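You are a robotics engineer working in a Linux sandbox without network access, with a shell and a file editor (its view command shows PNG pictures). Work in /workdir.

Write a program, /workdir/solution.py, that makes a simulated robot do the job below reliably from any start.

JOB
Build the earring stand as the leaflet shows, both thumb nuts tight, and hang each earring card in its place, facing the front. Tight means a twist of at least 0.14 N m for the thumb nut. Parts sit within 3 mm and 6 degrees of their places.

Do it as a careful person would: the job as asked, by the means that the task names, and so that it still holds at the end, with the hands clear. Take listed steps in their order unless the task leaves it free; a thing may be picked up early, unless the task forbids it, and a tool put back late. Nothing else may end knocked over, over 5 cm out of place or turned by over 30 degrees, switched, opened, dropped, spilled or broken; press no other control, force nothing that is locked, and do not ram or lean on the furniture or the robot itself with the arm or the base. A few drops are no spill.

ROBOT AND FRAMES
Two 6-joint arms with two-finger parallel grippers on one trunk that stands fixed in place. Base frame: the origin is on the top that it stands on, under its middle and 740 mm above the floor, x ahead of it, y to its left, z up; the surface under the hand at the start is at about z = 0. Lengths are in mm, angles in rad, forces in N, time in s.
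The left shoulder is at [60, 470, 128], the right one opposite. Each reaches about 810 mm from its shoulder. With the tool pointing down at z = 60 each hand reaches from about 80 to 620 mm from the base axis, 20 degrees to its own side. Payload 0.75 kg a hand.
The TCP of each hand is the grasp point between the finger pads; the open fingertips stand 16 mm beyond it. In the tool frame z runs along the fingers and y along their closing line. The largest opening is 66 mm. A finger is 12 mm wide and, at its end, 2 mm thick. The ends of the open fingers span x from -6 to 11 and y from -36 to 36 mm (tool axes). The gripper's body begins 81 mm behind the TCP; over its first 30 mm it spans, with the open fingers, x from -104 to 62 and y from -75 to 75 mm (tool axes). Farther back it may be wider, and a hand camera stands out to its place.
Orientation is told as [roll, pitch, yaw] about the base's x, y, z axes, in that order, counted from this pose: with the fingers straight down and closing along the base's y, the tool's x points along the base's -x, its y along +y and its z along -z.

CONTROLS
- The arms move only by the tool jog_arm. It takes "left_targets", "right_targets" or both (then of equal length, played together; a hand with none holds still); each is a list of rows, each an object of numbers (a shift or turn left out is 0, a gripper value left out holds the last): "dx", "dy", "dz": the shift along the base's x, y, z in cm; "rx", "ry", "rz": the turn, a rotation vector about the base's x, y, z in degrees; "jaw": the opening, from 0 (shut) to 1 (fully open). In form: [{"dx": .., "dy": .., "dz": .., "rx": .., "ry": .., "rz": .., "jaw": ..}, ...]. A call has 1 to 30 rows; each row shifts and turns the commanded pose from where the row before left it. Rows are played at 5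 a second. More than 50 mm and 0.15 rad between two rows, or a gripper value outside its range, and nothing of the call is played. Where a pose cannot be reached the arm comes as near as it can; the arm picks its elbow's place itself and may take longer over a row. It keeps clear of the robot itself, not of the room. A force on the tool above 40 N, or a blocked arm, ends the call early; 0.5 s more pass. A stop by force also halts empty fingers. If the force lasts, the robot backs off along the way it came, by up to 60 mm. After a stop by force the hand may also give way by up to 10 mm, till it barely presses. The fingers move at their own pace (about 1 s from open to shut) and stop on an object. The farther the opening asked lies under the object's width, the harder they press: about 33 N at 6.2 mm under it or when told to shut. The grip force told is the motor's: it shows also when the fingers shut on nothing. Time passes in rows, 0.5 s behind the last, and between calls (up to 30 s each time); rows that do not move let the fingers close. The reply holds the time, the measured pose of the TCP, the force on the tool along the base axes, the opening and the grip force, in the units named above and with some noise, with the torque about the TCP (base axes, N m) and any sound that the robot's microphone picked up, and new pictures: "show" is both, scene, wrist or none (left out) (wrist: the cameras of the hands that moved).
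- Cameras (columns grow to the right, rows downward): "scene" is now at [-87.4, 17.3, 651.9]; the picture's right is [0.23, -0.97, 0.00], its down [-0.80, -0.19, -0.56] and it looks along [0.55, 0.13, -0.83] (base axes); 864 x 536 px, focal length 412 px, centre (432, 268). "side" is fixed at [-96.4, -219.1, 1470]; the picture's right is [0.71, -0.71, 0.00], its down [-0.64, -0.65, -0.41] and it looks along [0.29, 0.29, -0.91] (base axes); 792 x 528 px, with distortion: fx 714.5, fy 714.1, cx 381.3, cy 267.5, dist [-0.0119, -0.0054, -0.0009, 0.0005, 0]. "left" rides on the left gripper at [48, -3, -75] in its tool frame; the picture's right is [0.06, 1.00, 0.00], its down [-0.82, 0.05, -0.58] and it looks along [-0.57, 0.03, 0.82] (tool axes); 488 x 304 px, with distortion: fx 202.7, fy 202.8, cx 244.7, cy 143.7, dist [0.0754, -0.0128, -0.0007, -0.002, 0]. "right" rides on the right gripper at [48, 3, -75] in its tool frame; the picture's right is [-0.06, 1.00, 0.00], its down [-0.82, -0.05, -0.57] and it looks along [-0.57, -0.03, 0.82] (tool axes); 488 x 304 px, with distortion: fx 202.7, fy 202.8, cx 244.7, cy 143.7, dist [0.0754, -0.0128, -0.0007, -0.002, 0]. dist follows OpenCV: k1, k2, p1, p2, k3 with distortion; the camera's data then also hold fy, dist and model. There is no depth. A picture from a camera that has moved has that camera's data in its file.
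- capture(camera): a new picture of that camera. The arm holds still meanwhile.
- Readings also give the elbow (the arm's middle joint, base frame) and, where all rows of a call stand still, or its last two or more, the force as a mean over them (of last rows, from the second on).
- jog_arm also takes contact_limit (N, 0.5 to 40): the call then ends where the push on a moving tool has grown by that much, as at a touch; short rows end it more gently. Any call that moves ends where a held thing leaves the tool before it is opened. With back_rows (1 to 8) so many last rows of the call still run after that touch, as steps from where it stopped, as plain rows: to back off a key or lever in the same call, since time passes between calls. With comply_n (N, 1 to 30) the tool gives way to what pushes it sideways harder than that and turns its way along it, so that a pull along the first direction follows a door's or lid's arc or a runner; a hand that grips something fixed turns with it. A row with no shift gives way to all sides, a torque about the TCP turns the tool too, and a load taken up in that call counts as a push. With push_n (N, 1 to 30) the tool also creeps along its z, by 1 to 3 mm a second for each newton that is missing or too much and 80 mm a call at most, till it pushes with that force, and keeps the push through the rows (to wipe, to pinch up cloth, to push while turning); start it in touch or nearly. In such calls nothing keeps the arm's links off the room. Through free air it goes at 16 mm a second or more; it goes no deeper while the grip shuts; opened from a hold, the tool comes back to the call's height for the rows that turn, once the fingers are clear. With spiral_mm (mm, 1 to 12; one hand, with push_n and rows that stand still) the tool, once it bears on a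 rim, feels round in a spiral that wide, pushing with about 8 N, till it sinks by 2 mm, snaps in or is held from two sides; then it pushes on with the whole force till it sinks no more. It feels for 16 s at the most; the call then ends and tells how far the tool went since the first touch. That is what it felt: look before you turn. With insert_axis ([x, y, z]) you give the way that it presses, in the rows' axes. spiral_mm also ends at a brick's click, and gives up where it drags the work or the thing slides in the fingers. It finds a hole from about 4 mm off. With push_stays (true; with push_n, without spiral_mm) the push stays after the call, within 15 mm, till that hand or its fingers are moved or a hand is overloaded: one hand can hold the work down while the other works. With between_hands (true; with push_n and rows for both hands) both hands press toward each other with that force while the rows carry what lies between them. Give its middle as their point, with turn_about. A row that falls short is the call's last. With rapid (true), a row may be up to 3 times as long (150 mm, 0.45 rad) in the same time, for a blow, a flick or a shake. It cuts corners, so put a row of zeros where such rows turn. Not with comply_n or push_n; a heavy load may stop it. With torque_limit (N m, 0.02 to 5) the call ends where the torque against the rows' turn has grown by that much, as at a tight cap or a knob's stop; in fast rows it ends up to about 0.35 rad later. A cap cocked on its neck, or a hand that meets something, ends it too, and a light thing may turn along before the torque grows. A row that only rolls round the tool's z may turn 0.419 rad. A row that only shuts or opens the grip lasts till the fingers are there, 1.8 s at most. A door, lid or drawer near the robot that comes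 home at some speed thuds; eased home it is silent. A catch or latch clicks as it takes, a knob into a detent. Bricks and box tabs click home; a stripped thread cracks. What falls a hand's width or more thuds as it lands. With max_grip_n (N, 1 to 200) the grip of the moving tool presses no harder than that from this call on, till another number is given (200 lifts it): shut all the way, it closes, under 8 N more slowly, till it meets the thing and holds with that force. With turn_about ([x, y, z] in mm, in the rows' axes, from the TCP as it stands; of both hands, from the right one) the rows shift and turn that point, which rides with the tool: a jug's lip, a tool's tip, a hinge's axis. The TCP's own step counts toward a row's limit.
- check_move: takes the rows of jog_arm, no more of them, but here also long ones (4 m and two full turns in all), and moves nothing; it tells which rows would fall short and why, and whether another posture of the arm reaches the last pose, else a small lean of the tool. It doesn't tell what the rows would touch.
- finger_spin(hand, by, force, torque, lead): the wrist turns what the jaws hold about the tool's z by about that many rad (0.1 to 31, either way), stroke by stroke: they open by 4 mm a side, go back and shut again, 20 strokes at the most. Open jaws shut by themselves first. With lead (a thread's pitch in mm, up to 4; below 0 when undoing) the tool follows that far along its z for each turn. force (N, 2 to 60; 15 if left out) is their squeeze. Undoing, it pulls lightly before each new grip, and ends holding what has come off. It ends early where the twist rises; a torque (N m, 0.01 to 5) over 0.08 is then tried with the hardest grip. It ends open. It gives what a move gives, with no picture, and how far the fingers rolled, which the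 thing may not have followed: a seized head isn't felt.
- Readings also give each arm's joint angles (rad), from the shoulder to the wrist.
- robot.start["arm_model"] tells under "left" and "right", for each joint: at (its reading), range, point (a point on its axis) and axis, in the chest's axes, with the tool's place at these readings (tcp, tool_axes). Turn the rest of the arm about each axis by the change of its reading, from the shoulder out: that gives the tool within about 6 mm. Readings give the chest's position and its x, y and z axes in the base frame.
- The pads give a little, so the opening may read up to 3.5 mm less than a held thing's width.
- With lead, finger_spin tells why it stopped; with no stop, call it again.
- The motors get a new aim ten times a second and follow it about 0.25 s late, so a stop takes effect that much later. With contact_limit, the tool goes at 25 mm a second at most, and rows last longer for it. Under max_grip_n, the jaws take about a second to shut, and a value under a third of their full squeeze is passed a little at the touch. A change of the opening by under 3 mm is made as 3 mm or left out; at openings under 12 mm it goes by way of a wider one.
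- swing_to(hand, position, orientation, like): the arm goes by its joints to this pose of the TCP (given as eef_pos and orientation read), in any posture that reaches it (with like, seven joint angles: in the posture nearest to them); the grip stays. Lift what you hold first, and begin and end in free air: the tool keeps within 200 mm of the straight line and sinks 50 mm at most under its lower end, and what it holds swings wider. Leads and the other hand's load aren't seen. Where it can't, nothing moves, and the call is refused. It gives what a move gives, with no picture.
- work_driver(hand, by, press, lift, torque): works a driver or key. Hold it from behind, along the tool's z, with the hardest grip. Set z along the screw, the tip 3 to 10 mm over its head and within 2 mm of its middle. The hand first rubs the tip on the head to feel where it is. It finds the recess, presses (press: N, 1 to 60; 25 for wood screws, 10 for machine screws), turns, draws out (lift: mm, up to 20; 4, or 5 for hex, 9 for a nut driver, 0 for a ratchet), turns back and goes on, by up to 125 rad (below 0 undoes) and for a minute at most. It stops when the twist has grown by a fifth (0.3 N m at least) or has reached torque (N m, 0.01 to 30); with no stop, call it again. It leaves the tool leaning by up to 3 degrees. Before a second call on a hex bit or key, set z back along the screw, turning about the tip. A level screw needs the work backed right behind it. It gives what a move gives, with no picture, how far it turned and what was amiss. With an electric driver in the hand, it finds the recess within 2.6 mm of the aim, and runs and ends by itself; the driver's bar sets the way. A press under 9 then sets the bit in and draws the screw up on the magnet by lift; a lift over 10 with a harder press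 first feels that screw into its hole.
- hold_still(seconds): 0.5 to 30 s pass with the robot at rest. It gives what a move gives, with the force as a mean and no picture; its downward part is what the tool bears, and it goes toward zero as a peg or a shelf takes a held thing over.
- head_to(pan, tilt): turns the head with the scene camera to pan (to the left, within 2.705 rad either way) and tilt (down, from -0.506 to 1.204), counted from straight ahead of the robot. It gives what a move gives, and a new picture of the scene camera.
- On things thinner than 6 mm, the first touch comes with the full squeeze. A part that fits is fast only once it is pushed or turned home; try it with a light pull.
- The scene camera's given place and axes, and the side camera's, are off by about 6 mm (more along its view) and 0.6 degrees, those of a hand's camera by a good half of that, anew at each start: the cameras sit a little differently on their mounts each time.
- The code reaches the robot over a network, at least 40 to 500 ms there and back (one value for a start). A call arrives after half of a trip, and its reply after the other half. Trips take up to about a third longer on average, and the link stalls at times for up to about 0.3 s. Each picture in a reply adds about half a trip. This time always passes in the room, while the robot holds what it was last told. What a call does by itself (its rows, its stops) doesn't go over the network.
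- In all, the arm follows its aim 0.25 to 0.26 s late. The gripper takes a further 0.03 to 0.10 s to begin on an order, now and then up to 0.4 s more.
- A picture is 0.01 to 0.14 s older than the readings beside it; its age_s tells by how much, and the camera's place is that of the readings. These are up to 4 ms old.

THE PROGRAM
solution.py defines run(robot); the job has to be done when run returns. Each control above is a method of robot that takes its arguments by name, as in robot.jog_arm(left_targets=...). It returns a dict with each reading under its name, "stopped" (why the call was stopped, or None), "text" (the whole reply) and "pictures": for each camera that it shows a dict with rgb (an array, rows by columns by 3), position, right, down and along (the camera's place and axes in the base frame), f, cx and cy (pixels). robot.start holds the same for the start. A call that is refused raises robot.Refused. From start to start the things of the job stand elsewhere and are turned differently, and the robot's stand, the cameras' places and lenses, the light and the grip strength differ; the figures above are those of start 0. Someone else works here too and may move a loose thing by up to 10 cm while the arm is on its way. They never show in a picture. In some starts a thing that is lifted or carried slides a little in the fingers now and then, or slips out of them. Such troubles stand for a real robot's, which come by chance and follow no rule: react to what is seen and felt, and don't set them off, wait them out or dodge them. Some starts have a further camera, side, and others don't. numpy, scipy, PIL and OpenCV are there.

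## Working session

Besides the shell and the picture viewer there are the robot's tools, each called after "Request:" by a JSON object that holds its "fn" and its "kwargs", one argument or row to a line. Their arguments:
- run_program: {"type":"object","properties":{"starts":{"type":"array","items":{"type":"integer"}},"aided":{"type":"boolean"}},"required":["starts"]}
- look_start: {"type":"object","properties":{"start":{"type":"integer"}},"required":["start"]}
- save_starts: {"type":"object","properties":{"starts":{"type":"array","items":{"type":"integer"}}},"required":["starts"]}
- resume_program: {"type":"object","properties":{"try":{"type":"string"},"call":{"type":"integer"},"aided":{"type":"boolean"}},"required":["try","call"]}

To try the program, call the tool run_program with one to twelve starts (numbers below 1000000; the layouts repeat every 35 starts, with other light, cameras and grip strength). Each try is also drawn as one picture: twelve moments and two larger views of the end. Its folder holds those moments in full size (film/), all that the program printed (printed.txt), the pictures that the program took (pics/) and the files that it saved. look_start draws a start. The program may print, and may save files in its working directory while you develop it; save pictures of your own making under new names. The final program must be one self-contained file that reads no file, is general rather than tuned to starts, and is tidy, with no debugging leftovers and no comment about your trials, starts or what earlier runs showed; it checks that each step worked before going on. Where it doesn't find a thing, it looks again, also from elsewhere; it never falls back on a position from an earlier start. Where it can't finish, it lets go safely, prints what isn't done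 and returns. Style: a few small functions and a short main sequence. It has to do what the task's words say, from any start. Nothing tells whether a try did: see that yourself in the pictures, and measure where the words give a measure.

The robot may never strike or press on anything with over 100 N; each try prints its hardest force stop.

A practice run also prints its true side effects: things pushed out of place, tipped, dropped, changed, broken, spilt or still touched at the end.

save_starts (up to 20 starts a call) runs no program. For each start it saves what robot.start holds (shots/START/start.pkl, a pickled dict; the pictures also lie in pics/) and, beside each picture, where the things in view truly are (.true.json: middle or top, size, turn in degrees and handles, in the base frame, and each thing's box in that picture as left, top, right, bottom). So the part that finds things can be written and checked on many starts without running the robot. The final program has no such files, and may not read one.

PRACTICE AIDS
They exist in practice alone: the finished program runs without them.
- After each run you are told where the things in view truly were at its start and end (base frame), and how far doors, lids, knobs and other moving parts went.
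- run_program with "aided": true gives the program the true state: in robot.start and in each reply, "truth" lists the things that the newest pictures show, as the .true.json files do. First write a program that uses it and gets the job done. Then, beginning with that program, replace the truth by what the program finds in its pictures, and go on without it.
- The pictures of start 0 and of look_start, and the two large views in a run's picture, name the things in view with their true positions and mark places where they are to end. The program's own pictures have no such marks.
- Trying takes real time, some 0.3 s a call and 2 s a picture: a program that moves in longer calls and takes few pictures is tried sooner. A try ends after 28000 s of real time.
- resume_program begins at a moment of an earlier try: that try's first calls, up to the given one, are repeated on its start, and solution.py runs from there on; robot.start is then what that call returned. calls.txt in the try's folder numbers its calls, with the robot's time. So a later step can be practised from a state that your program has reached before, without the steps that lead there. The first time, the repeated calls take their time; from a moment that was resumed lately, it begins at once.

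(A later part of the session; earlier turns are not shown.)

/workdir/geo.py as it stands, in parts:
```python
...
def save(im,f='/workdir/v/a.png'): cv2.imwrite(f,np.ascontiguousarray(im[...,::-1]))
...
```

Request:
{"fn": "run_program", "kwargs": {
  "starts": [105,106,107,108,109,110,111,112,113,114,115,116]
}}

```text
start 105: the program ran to its end; ended at 1329 s after 663 calls; force stops 0; side effects: none; picture: runs/057_start105/film.png
truly, at the start (base frame, mm): earring stand base middle [346.0, 212.0, 18.0], turned -90.0 degrees; stepped side middle [361.0, 518.0, 84.0], turned -87.0 degrees; stepped side middle [363.0, 478.0, 84.0], turned -87.0 degrees; card rail middle [360.0, 364.0, 32.0], turned 3.0 degrees; card rail middle [359.0, 390.0, 32.0], turned 3.0 degrees; card rail middle [358.0, 416.0, 32.0], turned 3.0 degrees; stall sign middle [357.0, 442.0, 45.0], turned 3.0 degrees; earring card middle [436.0, 3.0, 31.0], turned -93.0 degrees; earring card middle [383.0, 62.0, 31.0], turned -93.0 degrees; earring card middle [489.0, -55.0, 31.0], turned -93.0 degrees; earring card middle [378.0, -50.0, 31.0], turned -93.0 degrees; earring card middle [439.0, 59.0, 31.0], turned -93.0 degrees; earring card middle [492.0, 1.0, 31.0], turned -93.0 degrees; earring card middle [433.0, -53.0, 31.0], turned -93.0 degrees; earring card middle [380.0, 6.0, 31.0], turned -93.0 degrees; earring card middle [495.0, 57.0, 31.0], turned -93.0 degrees
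truly, at the end (base frame, mm): earring stand base middle [348.0, 211.0, 18.0], turned -91.0 degrees; stepped side middle [352.0, 296.0, 84.0], turned -91.0 degrees; stepped side middle [348.0, 126.0, 84.0], turned -91.0 degrees; card rail middle [323.0, 212.0, 74.0], turned -91.0 degrees; card rail middle [362.0, 211.0, 102.0], turned -91.0 degrees; card rail middle [400.0, 210.0, 130.0], turned -91.0 degrees; stall sign middle [425.0, 210.0, 171.0], turned -91.0 degrees; earring card middle [324.0, 263.0, 61.0], turned -91.0 degrees; earring card middle [401.0, 261.0, 117.0], turned -91.0 degrees; earring card middle [322.0, 160.0, 61.0], turned -91.0 degrees; earring card middle [363.0, 263.0, 89.0], turned -91.0 degrees; earring card middle [361.0, 210.0, 89.0], turned -91.0 degrees; earring card middle [360.0, 159.0, 89.0], turned -91.0 degrees; earring card middle [398.0, 159.0, 117.0], turned -91.0 degrees; earring card middle [399.0, 210.0, 117.0], turned -91.0 degrees; earring card middle [323.0, 212.0, 61.0], turned -91.0 degrees

start 106: the program ran to its end; ended at 1231 s after 642 calls; force stops 0; side effects: none; picture: runs/057_start106/film.png
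truly, at the start (base frame, mm): earring stand base middle [415.0, 194.0, 18.0], turned -87.0 degrees; stepped side middle [405.0, 494.0, 84.0], turned -88.0 degrees; stepped side middle [406.0, 454.0, 84.0], turned -88.0 degrees; card rail middle [403.0, 340.0, 32.0], turned 2.0 degrees; card rail middle [402.0, 366.0, 32.0], turned 2.0 degrees; card rail middle [401.0, 392.0, 32.0], turned 2.0 degrees; stall sign middle [400.0, 418.0, 45.0], turned 2.0 degrees; earring card middle [418.0, -24.0, 31.0], turned -81.0 degrees; earring card middle [354.0, 23.0, 31.0], turned -81.0 degrees; earring card middle [482.0, -71.0, 31.0], turned -81.0 degrees; earring card middle [371.0, -87.0, 31.0], turned -81.0 degrees; earring card middle [409.0, 32.0, 31.0], turned -81.0 degrees; earring card middle [473.0, -15.0, 31.0], turned -81.0 degrees; earring card middle [426.0, -79.0, 31.0], turned -81.0 degrees; earring card middle [362.0, -32.0, 31.0], turned -81.0 degrees; earring card middle [465.0, 40.0, 31.0], turned -81.0 degrees
truly, at the end (base frame, mm): earring stand base middle [414.0, 193.0, 18.0], turned -87.0 degrees; stepped side middle [411.0, 278.0, 84.0], turned -87.0 degrees; stepped side middle [420.0, 108.0, 84.0], turned -87.0 degrees; card rail middle [390.0, 192.0, 74.0], turned 93.0 degrees; card rail middle [428.0, 194.0, 102.0], turned 93.0 degrees; card rail middle [465.0, 196.0, 130.0], turned -87.0 degrees; stall sign middle [491.0, 197.0, 171.0], turned -87.0 degrees; earring card middle [387.0, 244.0, 61.0], turned -87.0 degrees; earring card middle [462.0, 247.0, 117.0], turned -87.0 degrees; earring card middle [392.0, 140.0, 61.0], turned -87.0 degrees; earring card middle [425.0, 245.0, 89.0], turned -87.0 degrees; earring card middle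 [428.0, 194.0, 89.0], turned -87.0 degrees; earring card middle [430.0, 141.0, 89.0], turned -87.0 degrees; earring card middle [468.0, 145.0, 117.0], turned -87.0 degrees; earring card middle [465.0, 196.0, 117.0], turned -87.0 degrees; earring card middle [389.0, 192.0, 61.0], turned -87.0 degrees

start 107: the program ran to its end; ended at 1380 s after 708 calls; force stops 0; side effects: none; picture: runs/057_start107/film.png
truly, at the start (base frame, mm): earring stand base middle [225.0, 195.0, 18.0], turned -177.0 degrees; stepped side middle [381.0, 511.0, 84.0], turned -94.0 degrees; stepped side middle [379.0, 471.0, 84.0], turned -94.0 degrees; card rail middle [364.0, 358.0, 32.0], turned -4.0 degrees; card rail middle [365.0, 384.0, 32.0], turned -4.0 degrees; card rail middle [367.0, 410.0, 32.0], turned -4.0 degrees; stall sign middle [369.0, 435.0, 45.0], turned -4.0 degrees; earring card middle [436.0, 23.0, 31.0], turned -92.0 degrees; earring card middle [381.0, 80.0, 31.0], turned -92.0 degrees; earring card middle [490.0, -35.0, 31.0], turned -92.0 degrees; earring card middle [378.0, -32.0, 31.0], turned -92.0 degrees; earring card middle [437.0, 79.0, 31.0], turned -92.0 degrees; earring card middle [492.0, 21.0, 31.0], turned -92.0 degrees; earring card middle [434.0, -33.0, 31.0], turned -92.0 degrees; earring card middle [380.0, 24.0, 31.0], turned -92.0 degrees; earring card middle [493.0, 77.0, 31.0], turned -92.0 degrees
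truly, at the end (base frame, mm): earring stand base middle [220.0, 199.0, 18.0], turned -178.0 degrees; stepped side middle [304.0, 201.0, 84.0], turned -178.0 degrees; stepped side middle [134.0, 195.0, 84.0], turned -178.0 degrees; card rail middle [219.0, 224.0, 74.0], turned 2.0 degrees; card rail middle [220.0, 186.0, 102.0], turned 2.0 degrees; card rail middle [221.0, 148.0, 130.0], turned 2.0 degrees; stall sign middle [222.0, 122.0, 171.0], turned 2.0 degrees; earring card middle [270.0, 227.0, 61.0], turned -178.0 degrees; earring card middle [274.0, 151.0, 117.0], turned -178.0 degrees; earring card middle [167.0, 222.0, 61.0], turned -178.0 degrees; earring card middle [273.0, 188.0, 89.0], turned -178.0 degrees; earring card middle [220.0, 186.0, 89.0], turned -178.0 degrees; earring card middle [169.0, 184.0, 89.0], turned -178.0 degrees; earring card middle [168.0, 146.0, 117.0], turned -178.0 degrees; earring card middle [223.0, 148.0, 117.0], turned -178.0 degrees; earring card middle [217.0, 224.0, 61.0], turned -178.0 degrees

start 108: the program ran to its end; ended at 1424 s after 646 calls; force stops 0; side effects: none; picture: runs/057_start108/film.png
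truly, at the start (base frame, mm): earring stand base middle [398.0, 206.0, 18.0], turned -92.0 degrees; stepped side middle [365.0, 517.0, 84.0], turned -93.0 degrees; stepped side middle [364.0, 477.0, 84.0], turned -93.0 degrees; card rail middle [351.0, 364.0, 32.0], turned -3.0 degrees; card rail middle [352.0, 390.0, 32.0], turned -3.0 degrees; card rail middle [353.0, 416.0, 32.0], turned -3.0 degrees; stall sign middle [354.0, 442.0, 45.0], turned -3.0 degrees; earring card middle [410.0, -17.0, 31.0], turned -82.0 degrees; earring card middle [347.0, 31.0, 31.0], turned -82.0 degrees; earring card middle [473.0, -65.0, 31.0], turned -82.0 degrees; earring card middle [362.0, -80.0, 31.0], turned -82.0 degrees; earring card middle [402.0, 38.0, 31.0], turned -82.0 degrees; earring card middle [465.0, -10.0, 31.0], turned -82.0 degrees; earring card middle [417.0, -73.0, 31.0], turned -82.0 degrees; earring card middle [354.0, -24.0, 31.0], turned -82.0 degrees; earring card middle [458.0, 46.0, 31.0], turned -82.0 degrees
truly, at the end (base frame, mm): earring stand base middle [392.0, 204.0, 18.0], turned -90.0 degrees; stepped side middle [394.0, 288.0, 84.0], turned -90.0 degrees; stepped side middle [393.0, 118.0, 84.0], turned -90.0 degrees; card rail middle [367.0, 204.0, 74.0], turned -90.0 degrees; card rail middle [406.0, 204.0, 102.0], turned -90.0 degrees; card rail middle [444.0, 204.0, 130.0], turned -90.0 degrees; stall sign middle [469.0, 204.0, 171.0], turned -90.0 degrees; earring card middle [367.0, 257.0, 61.0], turned -90.0 degrees; earring card middle [444.0, 256.0, 117.0], turned -90.0 degrees; earring card middle [367.0, 152.0, 61.0], turned -90.0 degrees; earring card middle [405.0, 256.0, 89.0], turned -90.0 degrees; earring card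 middle [405.0, 204.0, 89.0], turned -90.0 degrees; earring card middle [405.0, 152.0, 89.0], turned -90.0 degrees; earring card middle [443.0, 152.0, 117.0], turned -90.0 degrees; earring card middle [443.0, 204.0, 117.0], turned -90.0 degrees; earring card middle [367.0, 204.0, 61.0], turned -90.0 degrees

start 109: the program ran to its end; ended at 1524 s after 699 calls; force stops 0; side effects: none; picture: runs/057_start109/film.png
truly, at the start (base frame, mm): earring stand base middle [404.0, 213.0, 18.0], turned -92.0 degrees; stepped side middle [360.0, 515.0, 84.0], turned -89.0 degrees; stepped side middle [361.0, 475.0, 84.0], turned -89.0 degrees; card rail middle [355.0, 361.0, 32.0], turned 1.0 degrees; card rail middle [355.0, 387.0, 32.0], turned 1.0 degrees; card rail middle [354.0, 413.0, 32.0], turned 1.0 degrees; stall sign middle [354.0, 439.0, 45.0], turned 1.0 degrees; earring card middle [435.0, -19.0, 31.0], turned -93.0 degrees; earring card middle [382.0, 39.0, 31.0], turned -93.0 degrees; earring card middle [489.0, -78.0, 31.0], turned -93.0 degrees; earring card middle [377.0, -73.0, 31.0], turned -93.0 degrees; earring card middle [438.0, 36.0, 31.0], turned -93.0 degrees; earring card middle [491.0, -22.0, 31.0], turned -93.0 degrees; earring card middle [433.0, -75.0, 31.0], turned -93.0 degrees; earring card middle [379.0, -17.0, 31.0], turned -93.0 degrees; earring card middle [494.0, 34.0, 31.0], turned -93.0 degrees
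truly, at the end (base frame, mm): earring stand base middle [404.0, 216.0, 18.0], turned -93.0 degrees; stepped side middle [411.0, 300.0, 84.0], turned -94.0 degrees; stepped side middle [401.0, 131.0, 84.0], turned -93.0 degrees; card rail middle [380.0, 217.0, 74.0], turned -94.0 degrees; card rail middle [418.0, 215.0, 102.0], turned -94.0 degrees; card rail middle [455.0, 212.0, 130.0], turned -94.0 degrees; stall sign middle [481.0, 211.0, 171.0], turned -94.0 degrees; earring card middle [383.0, 269.0, 61.0], turned -94.0 degrees; earring card middle [459.0, 264.0, 117.0], turned -94.0 degrees; earring card middle [376.0, 165.0, 61.0], turned -94.0 degrees; earring card middle [421.0, 267.0, 89.0], turned -94.0 degrees; earring card middle [417.0, 214.0, 89.0], turned -94.0 degrees; earring card middle [414.0, 163.0, 89.0], turned -94.0 degrees; earring card middle [452.0, 161.0, 117.0], turned -94.0 degrees; earring card middle [455.0, 213.0, 117.0], turned -94.0 degrees; earring card middle [380.0, 217.0, 61.0], turned -94.0 degrees
Trouble: a nut is not where it was

start 110: the program ran to its end; ended at 1427 s after 670 calls; force stops 0; side effects: none; picture: runs/057_start110/film.png
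truly, at the start (base frame, mm): earring stand base middle [319.0, 207.0, 18.0], turned -3.0 degrees; stepped side middle [367.0, 522.0, 84.0], turned -92.0 degrees; stepped side middle [366.0, 482.0, 84.0], turned -92.0 degrees; card rail middle [353.0, 369.0, 32.0], turned -2.0 degrees; card rail middle [354.0, 395.0, 32.0], turned -2.0 degrees; card rail middle [355.0, 421.0, 32.0], turned -2.0 degrees; stall sign middle [356.0, 446.0, 45.0], turned -2.0 degrees; earring card middle [418.0, -41.0, 31.0], turned -87.0 degrees; earring card middle [359.0, 12.0, 31.0], turned -87.0 degrees; earring card middle [476.0, -94.0, 31.0], turned -87.0 degrees; earring card middle [365.0, -100.0, 31.0], turned -87.0 degrees; earring card middle [415.0, 15.0, 31.0], turned -87.0 degrees; earring card middle [474.0, -38.0, 31.0], turned -87.0 degrees; earring card middle [420.0, -97.0, 31.0], turned -87.0 degrees; earring card middle [362.0, -44.0, 31.0], turned -87.0 degrees; earring card middle [471.0, 18.0, 31.0], turned -87.0 degrees
truly, at the end (base frame, mm): earring stand base middle [321.0, 207.0, 18.0], turned -4.0 degrees; stepped side middle [236.0, 215.0, 84.0], turned -4.0 degrees; stepped side middle [406.0, 204.0, 84.0], turned -4.0 degrees; card rail middle [320.0, 183.0, 74.0], turned 176.0 degrees; card rail middle [322.0, 221.0, 102.0], turned -4.0 degrees; card rail middle [324.0, 259.0, 130.0], turned -3.0 degrees; stall sign middle [326.0, 286.0, 171.0], turned -4.0 degrees; earring card middle [268.0, 186.0, 61.0], turned -4.0 degrees; earring card middle [273.0, 262.0, 117.0], turned -3.0 degrees; earring card middle [371.0, 180.0, 61.0], turned -4.0 degrees; earring card middle [271.0, 224.0, 89.0], turned -4.0 degrees; earring card middle [322.0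, 221.0, 89.0], turned -4.0 degrees; earring card middle [373.0, 218.0, 89.0], turned -4.0 degrees; earring card middle [375.0, 256.0, 117.0], turned -3.0 degrees; earring card middle [323.0, 259.0, 117.0], turned -3.0 degrees; earring card middle [319.0, 183.0, 61.0], turned -4.0 degrees

start 111: the program ran to its end; ended at 2434 s after 985 calls; force stops 0; side effects: none; picture: runs/057_start111/film.png
truly, at the start (base frame, mm): earring stand base middle [371.0, 186.0, 18.0], turned 4.0 degrees; stepped side middle [301.0, 486.0, 84.0], turned -99.0 degrees; stepped side middle [294.0, 447.0, 84.0], turned -99.0 degrees; card rail middle [268.0, 335.0, 32.0], turned -9.0 degrees; card rail middle [272.0, 361.0, 32.0], turned -9.0 degrees; card rail middle [276.0, 387.0, 32.0], turned -9.0 degrees; stall sign middle [280.0, 412.0, 45.0], turned -9.0 degrees; earring card middle [431.0, -12.0, 31.0], turned -92.0 degrees; earring card middle [377.0, 46.0, 31.0], turned -92.0 degrees; earring card middle [484.0, -71.0, 31.0], turned -92.0 degrees; earring card middle [372.0, -66.0, 31.0], turned -92.0 degrees; earring card middle [433.0, 43.0, 31.0], turned -92.0 degrees; earring card middle [487.0, -15.0, 31.0], turned -92.0 degrees; earring card middle [428.0, -68.0, 31.0], turned -92.0 degrees; earring card middle [375.0, -10.0, 31.0], turned -92.0 degrees; earring card middle [489.0, 41.0, 31.0], turned -92.0 degrees
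truly, at the end (base frame, mm): earring stand base middle [367.0, 191.0, 18.0], turned 2.0 degrees; stepped side middle [283.0, 191.0, 84.0], turned 2.0 degrees; stepped side middle [452.0, 196.0, 84.0], turned 2.0 degrees; card rail middle [368.0, 167.0, 74.0], turned -178.0 degrees; card rail middle [367.0, 205.0, 102.0], turned 2.0 degrees; card rail middle [366.0, 243.0, 130.0], turned 2.0 degrees; stall sign middle [365.0, 269.0, 171.0], turned 2.0 degrees; earring card middle [316.0, 165.0, 61.0], turned 2.0 degrees; earring card middle [313.0, 241.0, 117.0], turned 2.0 degrees; earring card middle [420.0, 168.0, 61.0], turned 2.0 degrees; earring card middle [316.0, 203.0, 89.0], turned 2.0 degrees; earring card middle [366.0, 205.0, 89.0], turned 2.0 degrees; earring card middle [418.0, 207.0, 89.0], turned 2.0 degrees; earring card middle [417.0, 244.0, 117.0], turned 2.0 degrees; earring card middle [367.0, 243.0, 117.0], turned 2.0 degrees; earring card middle [369.0, 167.0, 61.0], turned 2.0 degrees
Trouble: a nut is not where it was
Trouble: a move was cut short: stopped in row 13 (left hand): the held thing left the tool; the commanded pose is now the measured one

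start 112: the program ran to its end; ended at 1304 s after 673 calls; force stops 0; side effects: none; picture: runs/057_start112/film.png
truly, at the start (base frame, mm): earring stand base middle [386.0, 197.0, 18.0], turned -87.0 degrees; stepped side middle [389.0, 507.0, 84.0], turned -86.0 degrees; stepped side middle [391.0, 468.0, 84.0], turned -86.0 degrees; card rail middle [391.0, 353.0, 32.0], turned 4.0 degrees; card rail middle [389.0, 379.0, 32.0], turned 4.0 degrees; card rail middle [388.0, 405.0, 32.0], turned 4.0 degrees; stall sign middle [386.0, 431.0, 45.0], turned 4.0 degrees; earring card middle [432.0, -20.0, 31.0], turned -87.0 degrees; earring card middle [373.0, 33.0, 31.0], turned -87.0 degrees; earring card middle [491.0, -73.0, 31.0], turned -87.0 degrees; earring card middle [379.0, -79.0, 31.0], turned -87.0 degrees; earring card middle [429.0, 36.0, 31.0], turned -87.0 degrees; earring card middle [488.0, -17.0, 31.0], turned -87.0 degrees; earring card middle [435.0, -76.0, 31.0], turned -87.0 degrees; earring card middle [376.0, -23.0, 31.0], turned -87.0 degrees; earring card middle [485.0, 39.0, 31.0], turned -87.0 degrees
truly, at the end (base frame, mm): earring stand base middle [385.0, 196.0, 18.0], turned -85.0 degrees; stepped side middle [379.0, 281.0, 84.0], turned -84.0 degrees; stepped side middle [395.0, 112.0, 84.0], turned -84.0 degrees; card rail middle [361.0, 194.0, 74.0], turned -85.0 degrees; card rail middle [399.0, 197.0, 102.0], turned -85.0 degrees; card rail middle [436.0, 201.0, 130.0], turned -85.0 degrees; stall sign middle [462.0, 204.0, 171.0], turned -85.0 degrees; earring card middle [356.0, 246.0, 61.0], turned -85.0 degrees; earring card middle [431.0, 252.0, 117.0], turned -85.0 degrees; earring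 card middle [365.0, 141.0, 61.0], turned -85.0 degrees; earring card middle [393.0, 249.0, 89.0], turned -85.0 degrees; earring card middle [398.0, 197.0, 89.0], turned -85.0 degrees; earring card middle [403.0, 145.0, 89.0], turned -85.0 degrees; earring card middle [441.0, 149.0, 117.0], turned -85.0 degrees; earring card middle [436.0, 200.0, 117.0], turned -85.0 degrees; earring card middle [360.0, 195.0, 61.0], turned -85.0 degrees

start 113: the program ran to its end; ended at 1471 s after 662 calls; force stops 0; side effects: none; picture: runs/057_start113/film.png
truly, at the start (base frame, mm): earring stand base middle [341.0, 206.0, 18.0], turned -11.0 degrees; stepped side middle [423.0, 513.0, 84.0], turned -98.0 degrees; stepped side middle [417.0, 474.0, 84.0], turned -98.0 degrees; card rail middle [395.0, 362.0, 32.0], turned -8.0 degrees; card rail middle [398.0, 388.0, 32.0], turned -8.0 degrees; card rail middle [401.0, 413.0, 32.0], turned -8.0 degrees; stall sign middle [405.0, 439.0, 45.0], turned -8.0 degrees; earring card middle [414.0, -40.0, 31.0], turned -88.0 degrees; earring card middle [356.0, 14.0, 31.0], turned -88.0 degrees; earring card middle [472.0, -94.0, 31.0], turned -88.0 degrees; earring card middle [360.0, -98.0, 31.0], turned -88.0 degrees; earring card middle [412.0, 16.0, 31.0], turned -88.0 degrees; earring card middle [470.0, -38.0, 31.0], turned -88.0 degrees; earring card middle [416.0, -96.0, 31.0], turned -88.0 degrees; earring card middle [358.0, -42.0, 31.0], turned -88.0 degrees; earring card middle [468.0, 18.0, 31.0], turned -88.0 degrees
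truly, at the end (base frame, mm): earring stand base middle [336.0, 209.0, 18.0], turned -13.0 degrees; stepped side middle [254.0, 230.0, 84.0], turned -13.0 degrees; stepped side middle [418.0, 192.0, 84.0], turned -13.0 degrees; card rail middle [330.0, 186.0, 74.0], turned -13.0 degrees; card rail middle [339.0, 223.0, 102.0], turned -13.0 degrees; card rail middle [348.0, 259.0, 130.0], turned -13.0 degrees; stall sign middle [354.0, 285.0, 171.0], turned -13.0 degrees; earring card middle [279.0, 197.0, 61.0], turned -13.0 degrees; earring card middle [297.0, 271.0, 117.0], turned -13.0 degrees; earring card middle [380.0, 174.0, 61.0], turned -13.0 degrees; earring card middle [288.0, 234.0, 89.0], turned -13.0 degrees; earring card middle [338.0, 222.0, 89.0], turned -13.0 degrees; earring card middle [388.0, 211.0, 89.0], turned -13.0 degrees; earring card middle [398.0, 248.0, 117.0], turned -13.0 degrees; earring card middle [348.0, 259.0, 117.0], turned -13.0 degrees; earring card middle [330.0, 185.0, 61.0], turned -13.0 degrees

start 114: the program ran to its end; ended at 1603 s after 798 calls; force stops 0; side effects: none; picture: runs/057_start114/film.png
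truly, at the start (base frame, mm): earring stand base middle [375.0, 185.0, 18.0], turned -89.0 degrees; stepped side middle [416.0, 495.0, 84.0], turned -92.0 degrees; stepped side middle [415.0, 455.0, 84.0], turned -92.0 degrees; card rail middle [403.0, 342.0, 32.0], turned -2.0 degrees; card rail middle [404.0, 368.0, 32.0], turned -2.0 degrees; card rail middle [405.0, 394.0, 32.0], turned -2.0 degrees; stall sign middle [406.0, 420.0, 45.0], turned -2.0 degrees; earring card middle [434.0, -34.0, 31.0], turned -85.0 degrees; earring card middle [374.0, 18.0, 31.0], turned -85.0 degrees; earring card middle [494.0, -85.0, 31.0], turned -85.0 degrees; earring card middle [383.0, -94.0, 31.0], turned -85.0 degrees; earring card middle [429.0, 22.0, 31.0], turned -85.0 degrees; earring card middle [490.0, -29.0, 31.0], turned -85.0 degrees; earring card middle [439.0, -89.0, 31.0], turned -85.0 degrees; earring card middle [378.0, -38.0, 31.0], turned -85.0 degrees; earring card middle [485.0, 27.0, 31.0], turned -85.0 degrees
truly, at the end (base frame, mm): earring stand base middle [369.0, 188.0, 18.0], turned -88.0 degrees; stepped side middle [368.0, 273.0, 84.0], turned -88.0 degrees; stepped side middle [374.0, 103.0, 84.0], turned -88.0 degrees; card rail middle [345.0, 187.0, 74.0], turned 92.0 degrees; card rail middle [383.0, 189.0, 102.0], turned 92.0 degrees; card rail middle [421.0, 191.0, 130.0], turned -88.0 degrees; stall sign middle [447.0, 191.0, 171.0], turned -88.0 degrees; earring card middle [342.0, 239.0, 61.0], turned -88.0 degrees; earring card middle [418.0, 242.0, 117.0], turned -88.0 degrees; earring card middle [346.0, 136.0, 61.0], turned -88.0 degrees; earring card middle [381.0, 241.0, 89.0], turned -88.0 degrees; earring card middle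 [383.0, 189.0, 89.0], turned -88.0 degrees; earring card middle [385.0, 137.0, 89.0], turned -88.0 degrees; earring card middle [422.0, 138.0, 117.0], turned -88.0 degrees; earring card middle [420.0, 191.0, 117.0], turned -88.0 degrees; earring card middle [344.0, 187.0, 61.0], turned -88.0 degrees
Trouble: a move was cut short: stopped in row 5 (left hand): the held thing left the tool; the commanded pose is now the measured one

start 115: the program ran to its end; ended at 1326 s after 633 calls; force stops 0; side effects: none; picture: runs/057_start115/film.png
truly, at the start (base frame, mm): earring stand base middle [353.0, 189.0, 18.0], turned -169.0 degrees; stepped side middle [287.0, 510.0, 84.0], turned -83.0 degrees; stepped side middle [292.0, 470.0, 84.0], turned -83.0 degrees; card rail middle [299.0, 356.0, 32.0], turned 7.0 degrees; card rail middle [296.0, 382.0, 32.0], turned 7.0 degrees; card rail middle [292.0, 407.0, 32.0], turned 7.0 degrees; stall sign middle [289.0, 433.0, 45.0], turned 7.0 degrees; earring card middle [411.0, -39.0, 31.0], turned -96.0 degrees; earring card middle [361.0, 22.0, 31.0], turned -96.0 degrees; earring card middle [461.0, -100.0, 31.0], turned -96.0 degrees; earring card middle [350.0, -89.0, 31.0], turned -96.0 degrees; earring card middle [416.0, 17.0, 31.0], turned -96.0 degrees; earring card middle [467.0, -44.0, 31.0], turned -96.0 degrees; earring card middle [405.0, -95.0, 31.0], turned -96.0 degrees; earring card middle [355.0, -33.0, 31.0], turned -96.0 degrees; earring card middle [472.0, 11.0, 31.0], turned -96.0 degrees
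truly, at the end (base frame, mm): earring stand base middle [350.0, 193.0, 18.0], turned -168.0 degrees; stepped side middle [433.0, 209.0, 84.0], turned -168.0 degrees; stepped side middle [267.0, 174.0, 84.0], turned -168.0 degrees; card rail middle [345.0, 217.0, 74.0], turned 12.0 degrees; card rail middle [353.0, 180.0, 102.0], turned 12.0 degrees; card rail middle [361.0, 143.0, 130.0], turned 12.0 degrees; stall sign middle [366.0, 117.0, 171.0], turned 12.0 degrees; earring card middle [395.0, 229.0, 61.0], turned -168.0 degrees; earring card middle [412.0, 154.0, 117.0], turned -168.0 degrees; earring card middle [294.0, 207.0, 61.0], turned -168.0 degrees; earring card middle [402.0, 191.0, 89.0], turned -168.0 degrees; earring card middle [351.0, 180.0, 89.0], turned -168.0 degrees; earring card middle [301.0, 169.0, 89.0], turned -168.0 degrees; earring card middle [310.0, 132.0, 117.0], turned -168.0 degrees; earring card middle [361.0, 143.0, 117.0], turned -168.0 degrees; earring card middle [344.0, 217.0, 61.0], turned -168.0 degrees

start 116: the program ran to its end; ended at 1337 s after 614 calls; force stops 0; side effects: none; picture: runs/057_start116/film.png
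truly, at the start (base frame, mm): earring stand base middle [339.0, 188.0, 18.0], turned 168.0 degrees; stepped side middle [341.0, 505.0, 84.0], turned -85.0 degrees; stepped side middle [345.0, 465.0, 84.0], turned -85.0 degrees; card rail middle [347.0, 351.0, 32.0], turned 5.0 degrees; card rail middle [345.0, 377.0, 32.0], turned 5.0 degrees; card rail middle [342.0, 403.0, 32.0], turned 5.0 degrees; stall sign middle [340.0, 429.0, 45.0], turned 5.0 degrees; earring card middle [420.0, -22.0, 31.0], turned -92.0 degrees; earring card middle [366.0, 36.0, 31.0], turned -92.0 degrees; earring card middle [474.0, -80.0, 31.0], turned -92.0 degrees; earring card middle [363.0, -76.0, 31.0], turned -92.0 degrees; earring card middle [422.0, 34.0, 31.0], turned -92.0 degrees; earring card middle [476.0, -24.0, 31.0], turned -92.0 degrees; earring card middle [418.0, -78.0, 31.0], turned -92.0 degrees; earring card middle [364.0, -20.0, 31.0], turned -92.0 degrees; earring card middle [478.0, 32.0, 31.0], turned -92.0 degrees
truly, at the end (base frame, mm): earring stand base middle [340.0, 193.0, 18.0], turned 167.0 degrees; stepped side middle [423.0, 172.0, 84.0], turned 167.0 degrees; stepped side middle [257.0, 210.0, 84.0], turned 167.0 degrees; card rail middle [346.0, 216.0, 74.0], turned -13.0 degrees; card rail middle [338.0, 179.0, 102.0], turned -13.0 degrees; card rail middle [329.0, 142.0, 130.0], turned -13.0 degrees; stall sign middle [324.0, 117.0, 171.0], turned -13.0 degrees; earring card middle [397.0, 205.0, 61.0], turned 167.0 degrees; earring card middle [381.0, 131.0, 117.0], turned 167.0 degrees; earring card middle [296.0, 228.0, 61.0], turned 167.0 degrees; earring card middle [389.0, 168.0, 89.0], turned 167.0 degrees; earring card middle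 [338.0, 180.0, 89.0], turned 167.0 degrees; earring card middle [287.0, 191.0, 89.0], turned 167.0 degrees; earring card middle [279.0, 154.0, 117.0], turned 167.0 degrees; earring card middle [331.0, 142.0, 117.0], turned 167.0 degrees; earring card middle [346.0, 217.0, 61.0], turned 167.0 degrees
```

```bash
cd /workdir; cat > meas.py <<'X'
"end positions copied from the tool's reply: base x y yaw | 2 sides | 3 rails | sign | 9 cards (x y each)"
import sys,numpy as np
SE=[(85,2),(-85,2)];RA=[(0,-24),(0,14),(0,52)];SI=[(0,78)];CA=[(x,y) for x in (-52,0,52) for y in (-24,14,52)]
for l in sys.stdin:
    if not l.strip(): continue
    v=np.array(l.split(),float);s,b,yaw=int(v[0]),v[1:3],v[3];p=v[4:].reshape(-1,2)-b;best=None
    for d in np.arange(-0.5,0.51,0.1):
        a=np.radians(yaw+d);q=p@np.array([[np.cos(a),-np.sin(a)],[np.sin(a),np.cos(a)]])
        e=lambda Q,S:np.linalg.norm(Q[:,None]-np.array(S)[None],axis=2)
        r=[e(q[:2],SE),e(q[2:5],RA),e(q[5:6],SI),e(q[6:],CA)]
        c=sum((x.min(1)**2).sum() for x in r[:3])
        if best is None or c<best[0]: best=(c,[x.min(1).max() for x in r],r[3].argmin(1))
    print(s,'side %.1f rail %.1f sign %.1f card %.1f'%tuple(best[1]),best[2])
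X
python3 meas.py <<'X'
105 348 211 -91 352 296 348 126 323 212 362 211 400 210 425 210 324 263 401 261 322 160 363 263 361 210 360 159 398 159 399 210 323 212
106 414 193 -87 411 278 420 108 390 192 428 194 465 196 491 197 387 244 462 247 392 140 425 245 428 194 430 141 468 145 465 196 389 192
107 220 199 -178 304 201 134 195 219 224 220 186 221 148 222 122 270 227 274 151 167 222 273 188 220 186 169 184 168 146 223 148 217 224
108 392 204 -90 394 288 393 118 367 204 406 204 444 204 469 204 367 257 444 256 367 152 405 256 405 204 405 152 443 152 443 204 367 204
109 404 216 -93 411 300 401 131 380 217 418 215 455 212 481 211 383 269 459 264 376 165 421 267 417 214 414 163 452 161 455 213 380 217
110 321 207 -4 236 215 406 204 320 183 322 221 324 259 326 286 268 186 273 262 371 180 271 224 322 221 373 218 375 256 323 259 319 183
111 367 191 2 283 191 452 196 368 167 367 205 366 243 365 269 316 165 313 241 420 168 316 203 366 205 418 207 417 244 367 243 369 167
112 385 196 -85 379 281 395 112 361 194 399 197 436 201 462 204 356 246 431 252 365 141 393 249 398 197 403 145 441 149 436 200 360 195
113 336 209 -13 254 230 418 192 330 186 339 223 348 259 354 285 279 197 297 271 380 174 288 234 338 222 388 211 398 248 348 259 330 185
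114 369 188 -88 368 273 374 103 345 187 383 189 421 191 447 191 342 239 418 242 346 136 381 241 383 189 385 137 422 138 420 191 344 187
115 350 193 -168 433 209 267 174 345 217 353 180 361 143 366 117 395 229 412 154 294 207 402 191 351 180 301 169 310 132 361 143 344 217
116 340 193 167 423 172 257 210 346 216 338 179 329 142 324 117 397 205 381 131 296 228 389 168 338 180 287 191 279 154 331 142 346 217
X
for d in runs/057_*; do echo $d; cat $d/printed.txt; done 2>/dev/null | cut -c1-150
```

```text
105 side 0.2 rail 1.1 sign 1.2 card 1.4 [0 2 6 1 4 7 8 5 3]
106 side 0.5 rail 1.0 sign 0.9 card 1.4 [0 2 6 1 4 7 8 5 3]
107 side 1.7 rail 1.2 sign 1.1 card 2.7 [0 2 6 1 4 7 8 5 3]
108 side 1.2 rail 1.0 sign 1.0 card 1.5 [0 2 6 1 4 7 8 5 3]
109 side 0.7 rail 1.2 sign 0.9 card 1.5 [0 2 6 1 4 7 8 5 3]
110 side 0.7 rail 0.5 sign 1.2 card 1.3 [0 2 6 1 4 7 8 5 3]
111 side 1.1 rail 0.5 sign 0.2 card 1.5 [0 2 6 1 4 7 8 5 3]
112 side 0.4 rail 0.8 sign 0.8 card 1.7 [0 2 6 1 4 7 8 5 3]
113 side 1.3 rail 0.6 sign 0.2 card 1.8 [0 2 6 1 4 7 8 5 3]
114 side 0.3 rail 1.0 sign 0.1 card 1.4 [0 2 6 1 4 7 8 5 3]
115 side 0.7 rail 0.9 sign 0.4 card 2.0 [0 2 6 1 4 7 8 5 3]
116 side 0.7 rail 1.1 sign 1.0 card 2.4 [0 2 6 1 4 7 8 5 3]
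runs/057_start105
runs/057_start106
runs/057_start107
runs/057_start108
runs/057_start109
Trouble: a nut is not where it was
runs/057_start110
runs/057_start111
Trouble: a nut is not where it was
Trouble: a move was cut short: stopped in row 13 (left hand): the held thing left the tool; the commanded pose is now the measured one
runs/057_start112
runs/057_start113
runs/057_start114
Trouble: a move was cut short: stopped in row 5 (left hand): the held thing left the tool; the commanded pose is now the measured one
runs/057_start115
runs/057_start116
```

View /workdir/runs/057_start111/film.png

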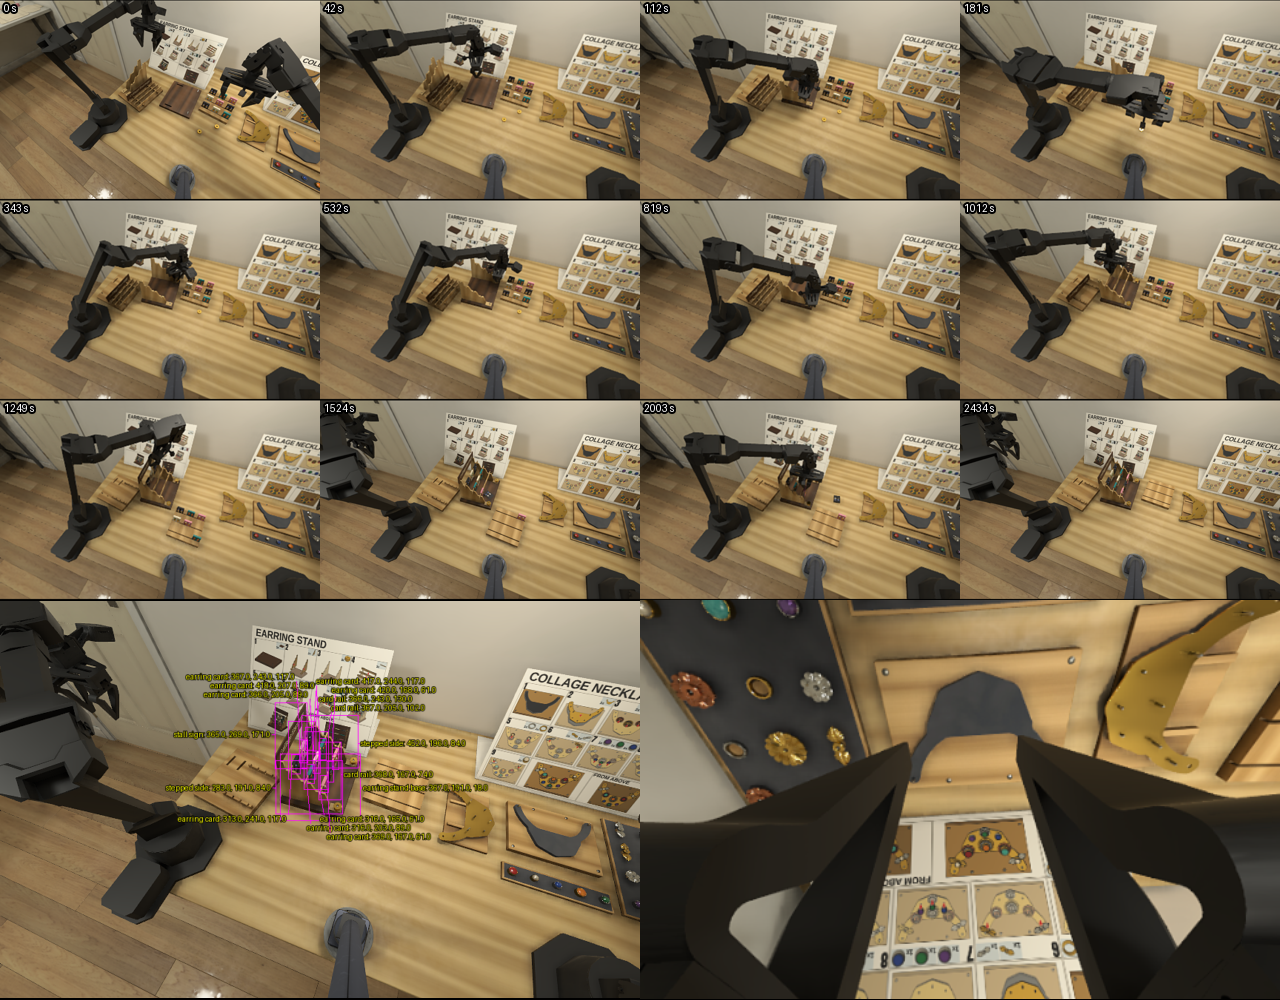

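```bash
cd /workdir; cat src/j_bars.py; ls runs/057_start107/pics | tail -12; ls runs/057_start107/film
```

```text
# ---------------------------------------------------------------- the bars: three rails and the sign

HALF_TURN = pose(rpy=(0, 0, 180))


def inspect(cell, point, distance=170):
    """Looks at a point of the stand from the front."""
    views = [cell.world.where("stand") @ looking_at(point, distance, azimuth, elevation)
             for azimuth, elevation in ((90, 45), (110, 45), (70, 45), (90, 55), (90, 65))]
    cell.travel(cell.easiest(views, 66, [0, 1, 1, 2, 4]), jaw=66)
    cell.track("stand")


def bar_grip(cell, bar):
    """The easiest way to take a bar by its middle and seat it: its pose, the grip and its place, either way round."""
    relief = cell.relief([bar, *[part for part in cell.parts if part.frame == "rack" or part.name == "rail"]])
    height = 23 if bar.name == "sign" else 13 if cell.named("sign")[0].frame == "stand" else 8
    seat, ways = cell.world.where(bar.home) @ bar.seat, []
    for pitch in (0, -6, 6, -12, 12, -18, 18, -24, 24):
        grip = hand_at((0, 0, height), 180, pitch)
        taking = [(cell.awkwardness(cell.where(bar) @ m @ grip, 0, relief), m) for m in (np.eye(4), HALF_TURN)]
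        seating = [(max(cell.awkwardness(raised(seat @ m @ grip, z), 0, relief) for z in (0, 20)), m)
                   for m in (np.eye(4), HALF_TURN)]
        (a, turn), (b, way) = (min(marks, key=mark_of) for marks in (taking, seating))
        ways.append((a + b + abs(pitch) / 4, bar.at @ turn, grip, bar.seat @ way))
    return min(ways, key=mark_of)[1:]


def take_bar(cell, bar, grip):
    """Takes an upright bar by its middle, keeping a little off the sign in the rack."""
    def at(x, height):
        return cell.world.where(bar.frame) @ pose((1, 0, height)) @ bar.at @ pose((x, 0, 0)) @ grip

    cell.travel(at(55, 30), jaw=11)
    cell.track(bar.frame)
    leaning = [bar.at @ pose(rpy=(lean, 0, 0)) for lean in (-6, 6)]
    if not cell.locate(bar, spread((0.1 if bar.firm else 2, 0.4, 0.3), (2, 0.1, 0.2)), 0.4, leaning):
        raise Trouble(f"the {bar.name} is not where it was")
    cell.go(at(0, 30))
    cell.track(bar.frame)
    cell.settle(at(0, bar.shape.points[:, 2].max() / 2 + 7), 1.3)
    cell.settle(at(0, 0), 2)
    cell.seize(bar, 2.3)
    if bar.taken_from[0] == "stand":
        cell.rock_free(raised(upright(cell.where(bar)), 7), (3, 0, 0))
    else:
        cell.go(raised(cell.world.where(), 22))


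def seat_bar(cell, bar):
    """Sets the bar down beside its two notches and draws it across them until it has dropped in."""
    def at(*offset):
        return cell.carrying(bar, cell.world.where(bar.home) @ bar.seat @ pose(offset))

    def height():
        return (inv(bar.seat) @ cell.within(bar, bar.home))[2, 3]

    cell.travel(at(40, -4, 32))
    cell.track(bar.home)
    for _ in range(4):
        cell.go(at(0, -4, 26))
        cell.track(bar.home)
        for x in (0, -2.5, 2.5, -5, 5, 0):
            cell.settle(at(x, -4, 20), 1.2)
            cell.go(at(x, -4, 13), at(x + 3, -4, 11), at(x - 3, -4, 9), at(x, -4, 6), speed=2, pressing=True)
            if height() < 11.3:
                break
        beside, strokes = height(), ((-4, 0.5), (5, 1), (-5, 2), (5, 3), (-4, 4.5), (2, 6), (0, 10))
        cell.go(*[at(x, y, beside - down) for y, down in strokes], speed=2, pressing=True)
        if height() < max(beside - 5.5, 1.5):
            break
    else:
        raise Trouble(f"the {bar.name} does not go into its notches")
    cell.go(at(x, 0, height()), pressing=True)
    cell.release(bar, 14, bar.home, bar.seat)
    bar.firm = False
    cell.go(raised(cell.world.where(), 35))


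def bar_is_seated(cell, bar):
    """Whether a look, or else a second one, shows both ends of a bar down in their notches."""
    for distance in (170, 195):
        bar.at = bar.seat
        inspect(cell, place(bar.seat, (0, 0, 10)), distance)
        seen = cell.locate(bar, spread((1.5, 0.7, 4), (2, 2, 0.3)))
        if seen and place(inv(bar.seat) @ bar.at, [(SIDE_X, 0, 0), (-SIDE_X, 0, 0)])[:, 2].max() < 3:
            bar.at, bar.firm = bar.seat, bar.name == "rail"
            return True
    if not seen:
        raise Trouble(f"the {bar.name} is not on the stand")
    return False


def sign_is_upright(cell, sign):
    sign.at = sign.seat
    inspect(cell, place(sign.seat, (0, 0, 20)))
    return cell.locate(sign, moved(spread((1, 0.5, 0.5), (4, 0.3, 0.3)), pose((0, 0, 6)))) and tilt(sign.at) < 3.5


def straighten_sign(cell, sign):
    """The sign can stay leaning in its notches; a grip on its top sets it upright."""
    grips = [sign.seat @ hand_at((0, 0, 39), yaw, pitch) for yaw in (0, 180) for pitch in (0, -10, 10, -20, 20)]
    stand = cell.world.where("stand")
    grip = inv(stand) @ cell.easiest([stand @ grip for grip in grips], 20, [0, 1, 1, 2, 2] * 2, [sign])
    cell.travel(raised(stand @ grip, 20), jaw=20)
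    cell.track("stand")
    cell.settle(cell.world.where("stand") @ grip, 1)
    cell.arm.grip(0)
    cell.arm.grip(20)
    cell.go(raised(cell.world.where(), 20))
757_left.json
757_left.png
759_left.json
759_left.png
761_left.json
761_left.png
763_left.json
763_left.png
765_left.json
765_left.png
767_left.json
767_left.png
00_0s.png
01_39s.png
02_74s.png
03_128s.png
04_207s.png
05_329s.png
06_455s.png
07_628s.png
08_776s.png
09_958s.png
10_1121s.png
11_1380s.png
```

```bash
cd /workdir; python3 - <<'X'
from PIL import Image
import glob
ims=[]
for s in (107,111,114,116):
    f=sorted(glob.glob(f'runs/057_start{s}/pics/*_left.png'),key=lambda p:int(p.split('/')[-1].split('_')[0]))
    ims+=[Image.open(f[-1]),Image.open(f[-3]),]
W=Image.new('RGB',(488*4,304*2))
for k,i in enumerate(ims): W.paste(i,(488*(k//2),304*(k%2)))
W.save('v/end057.png')
X
```

```text
(no output)
```

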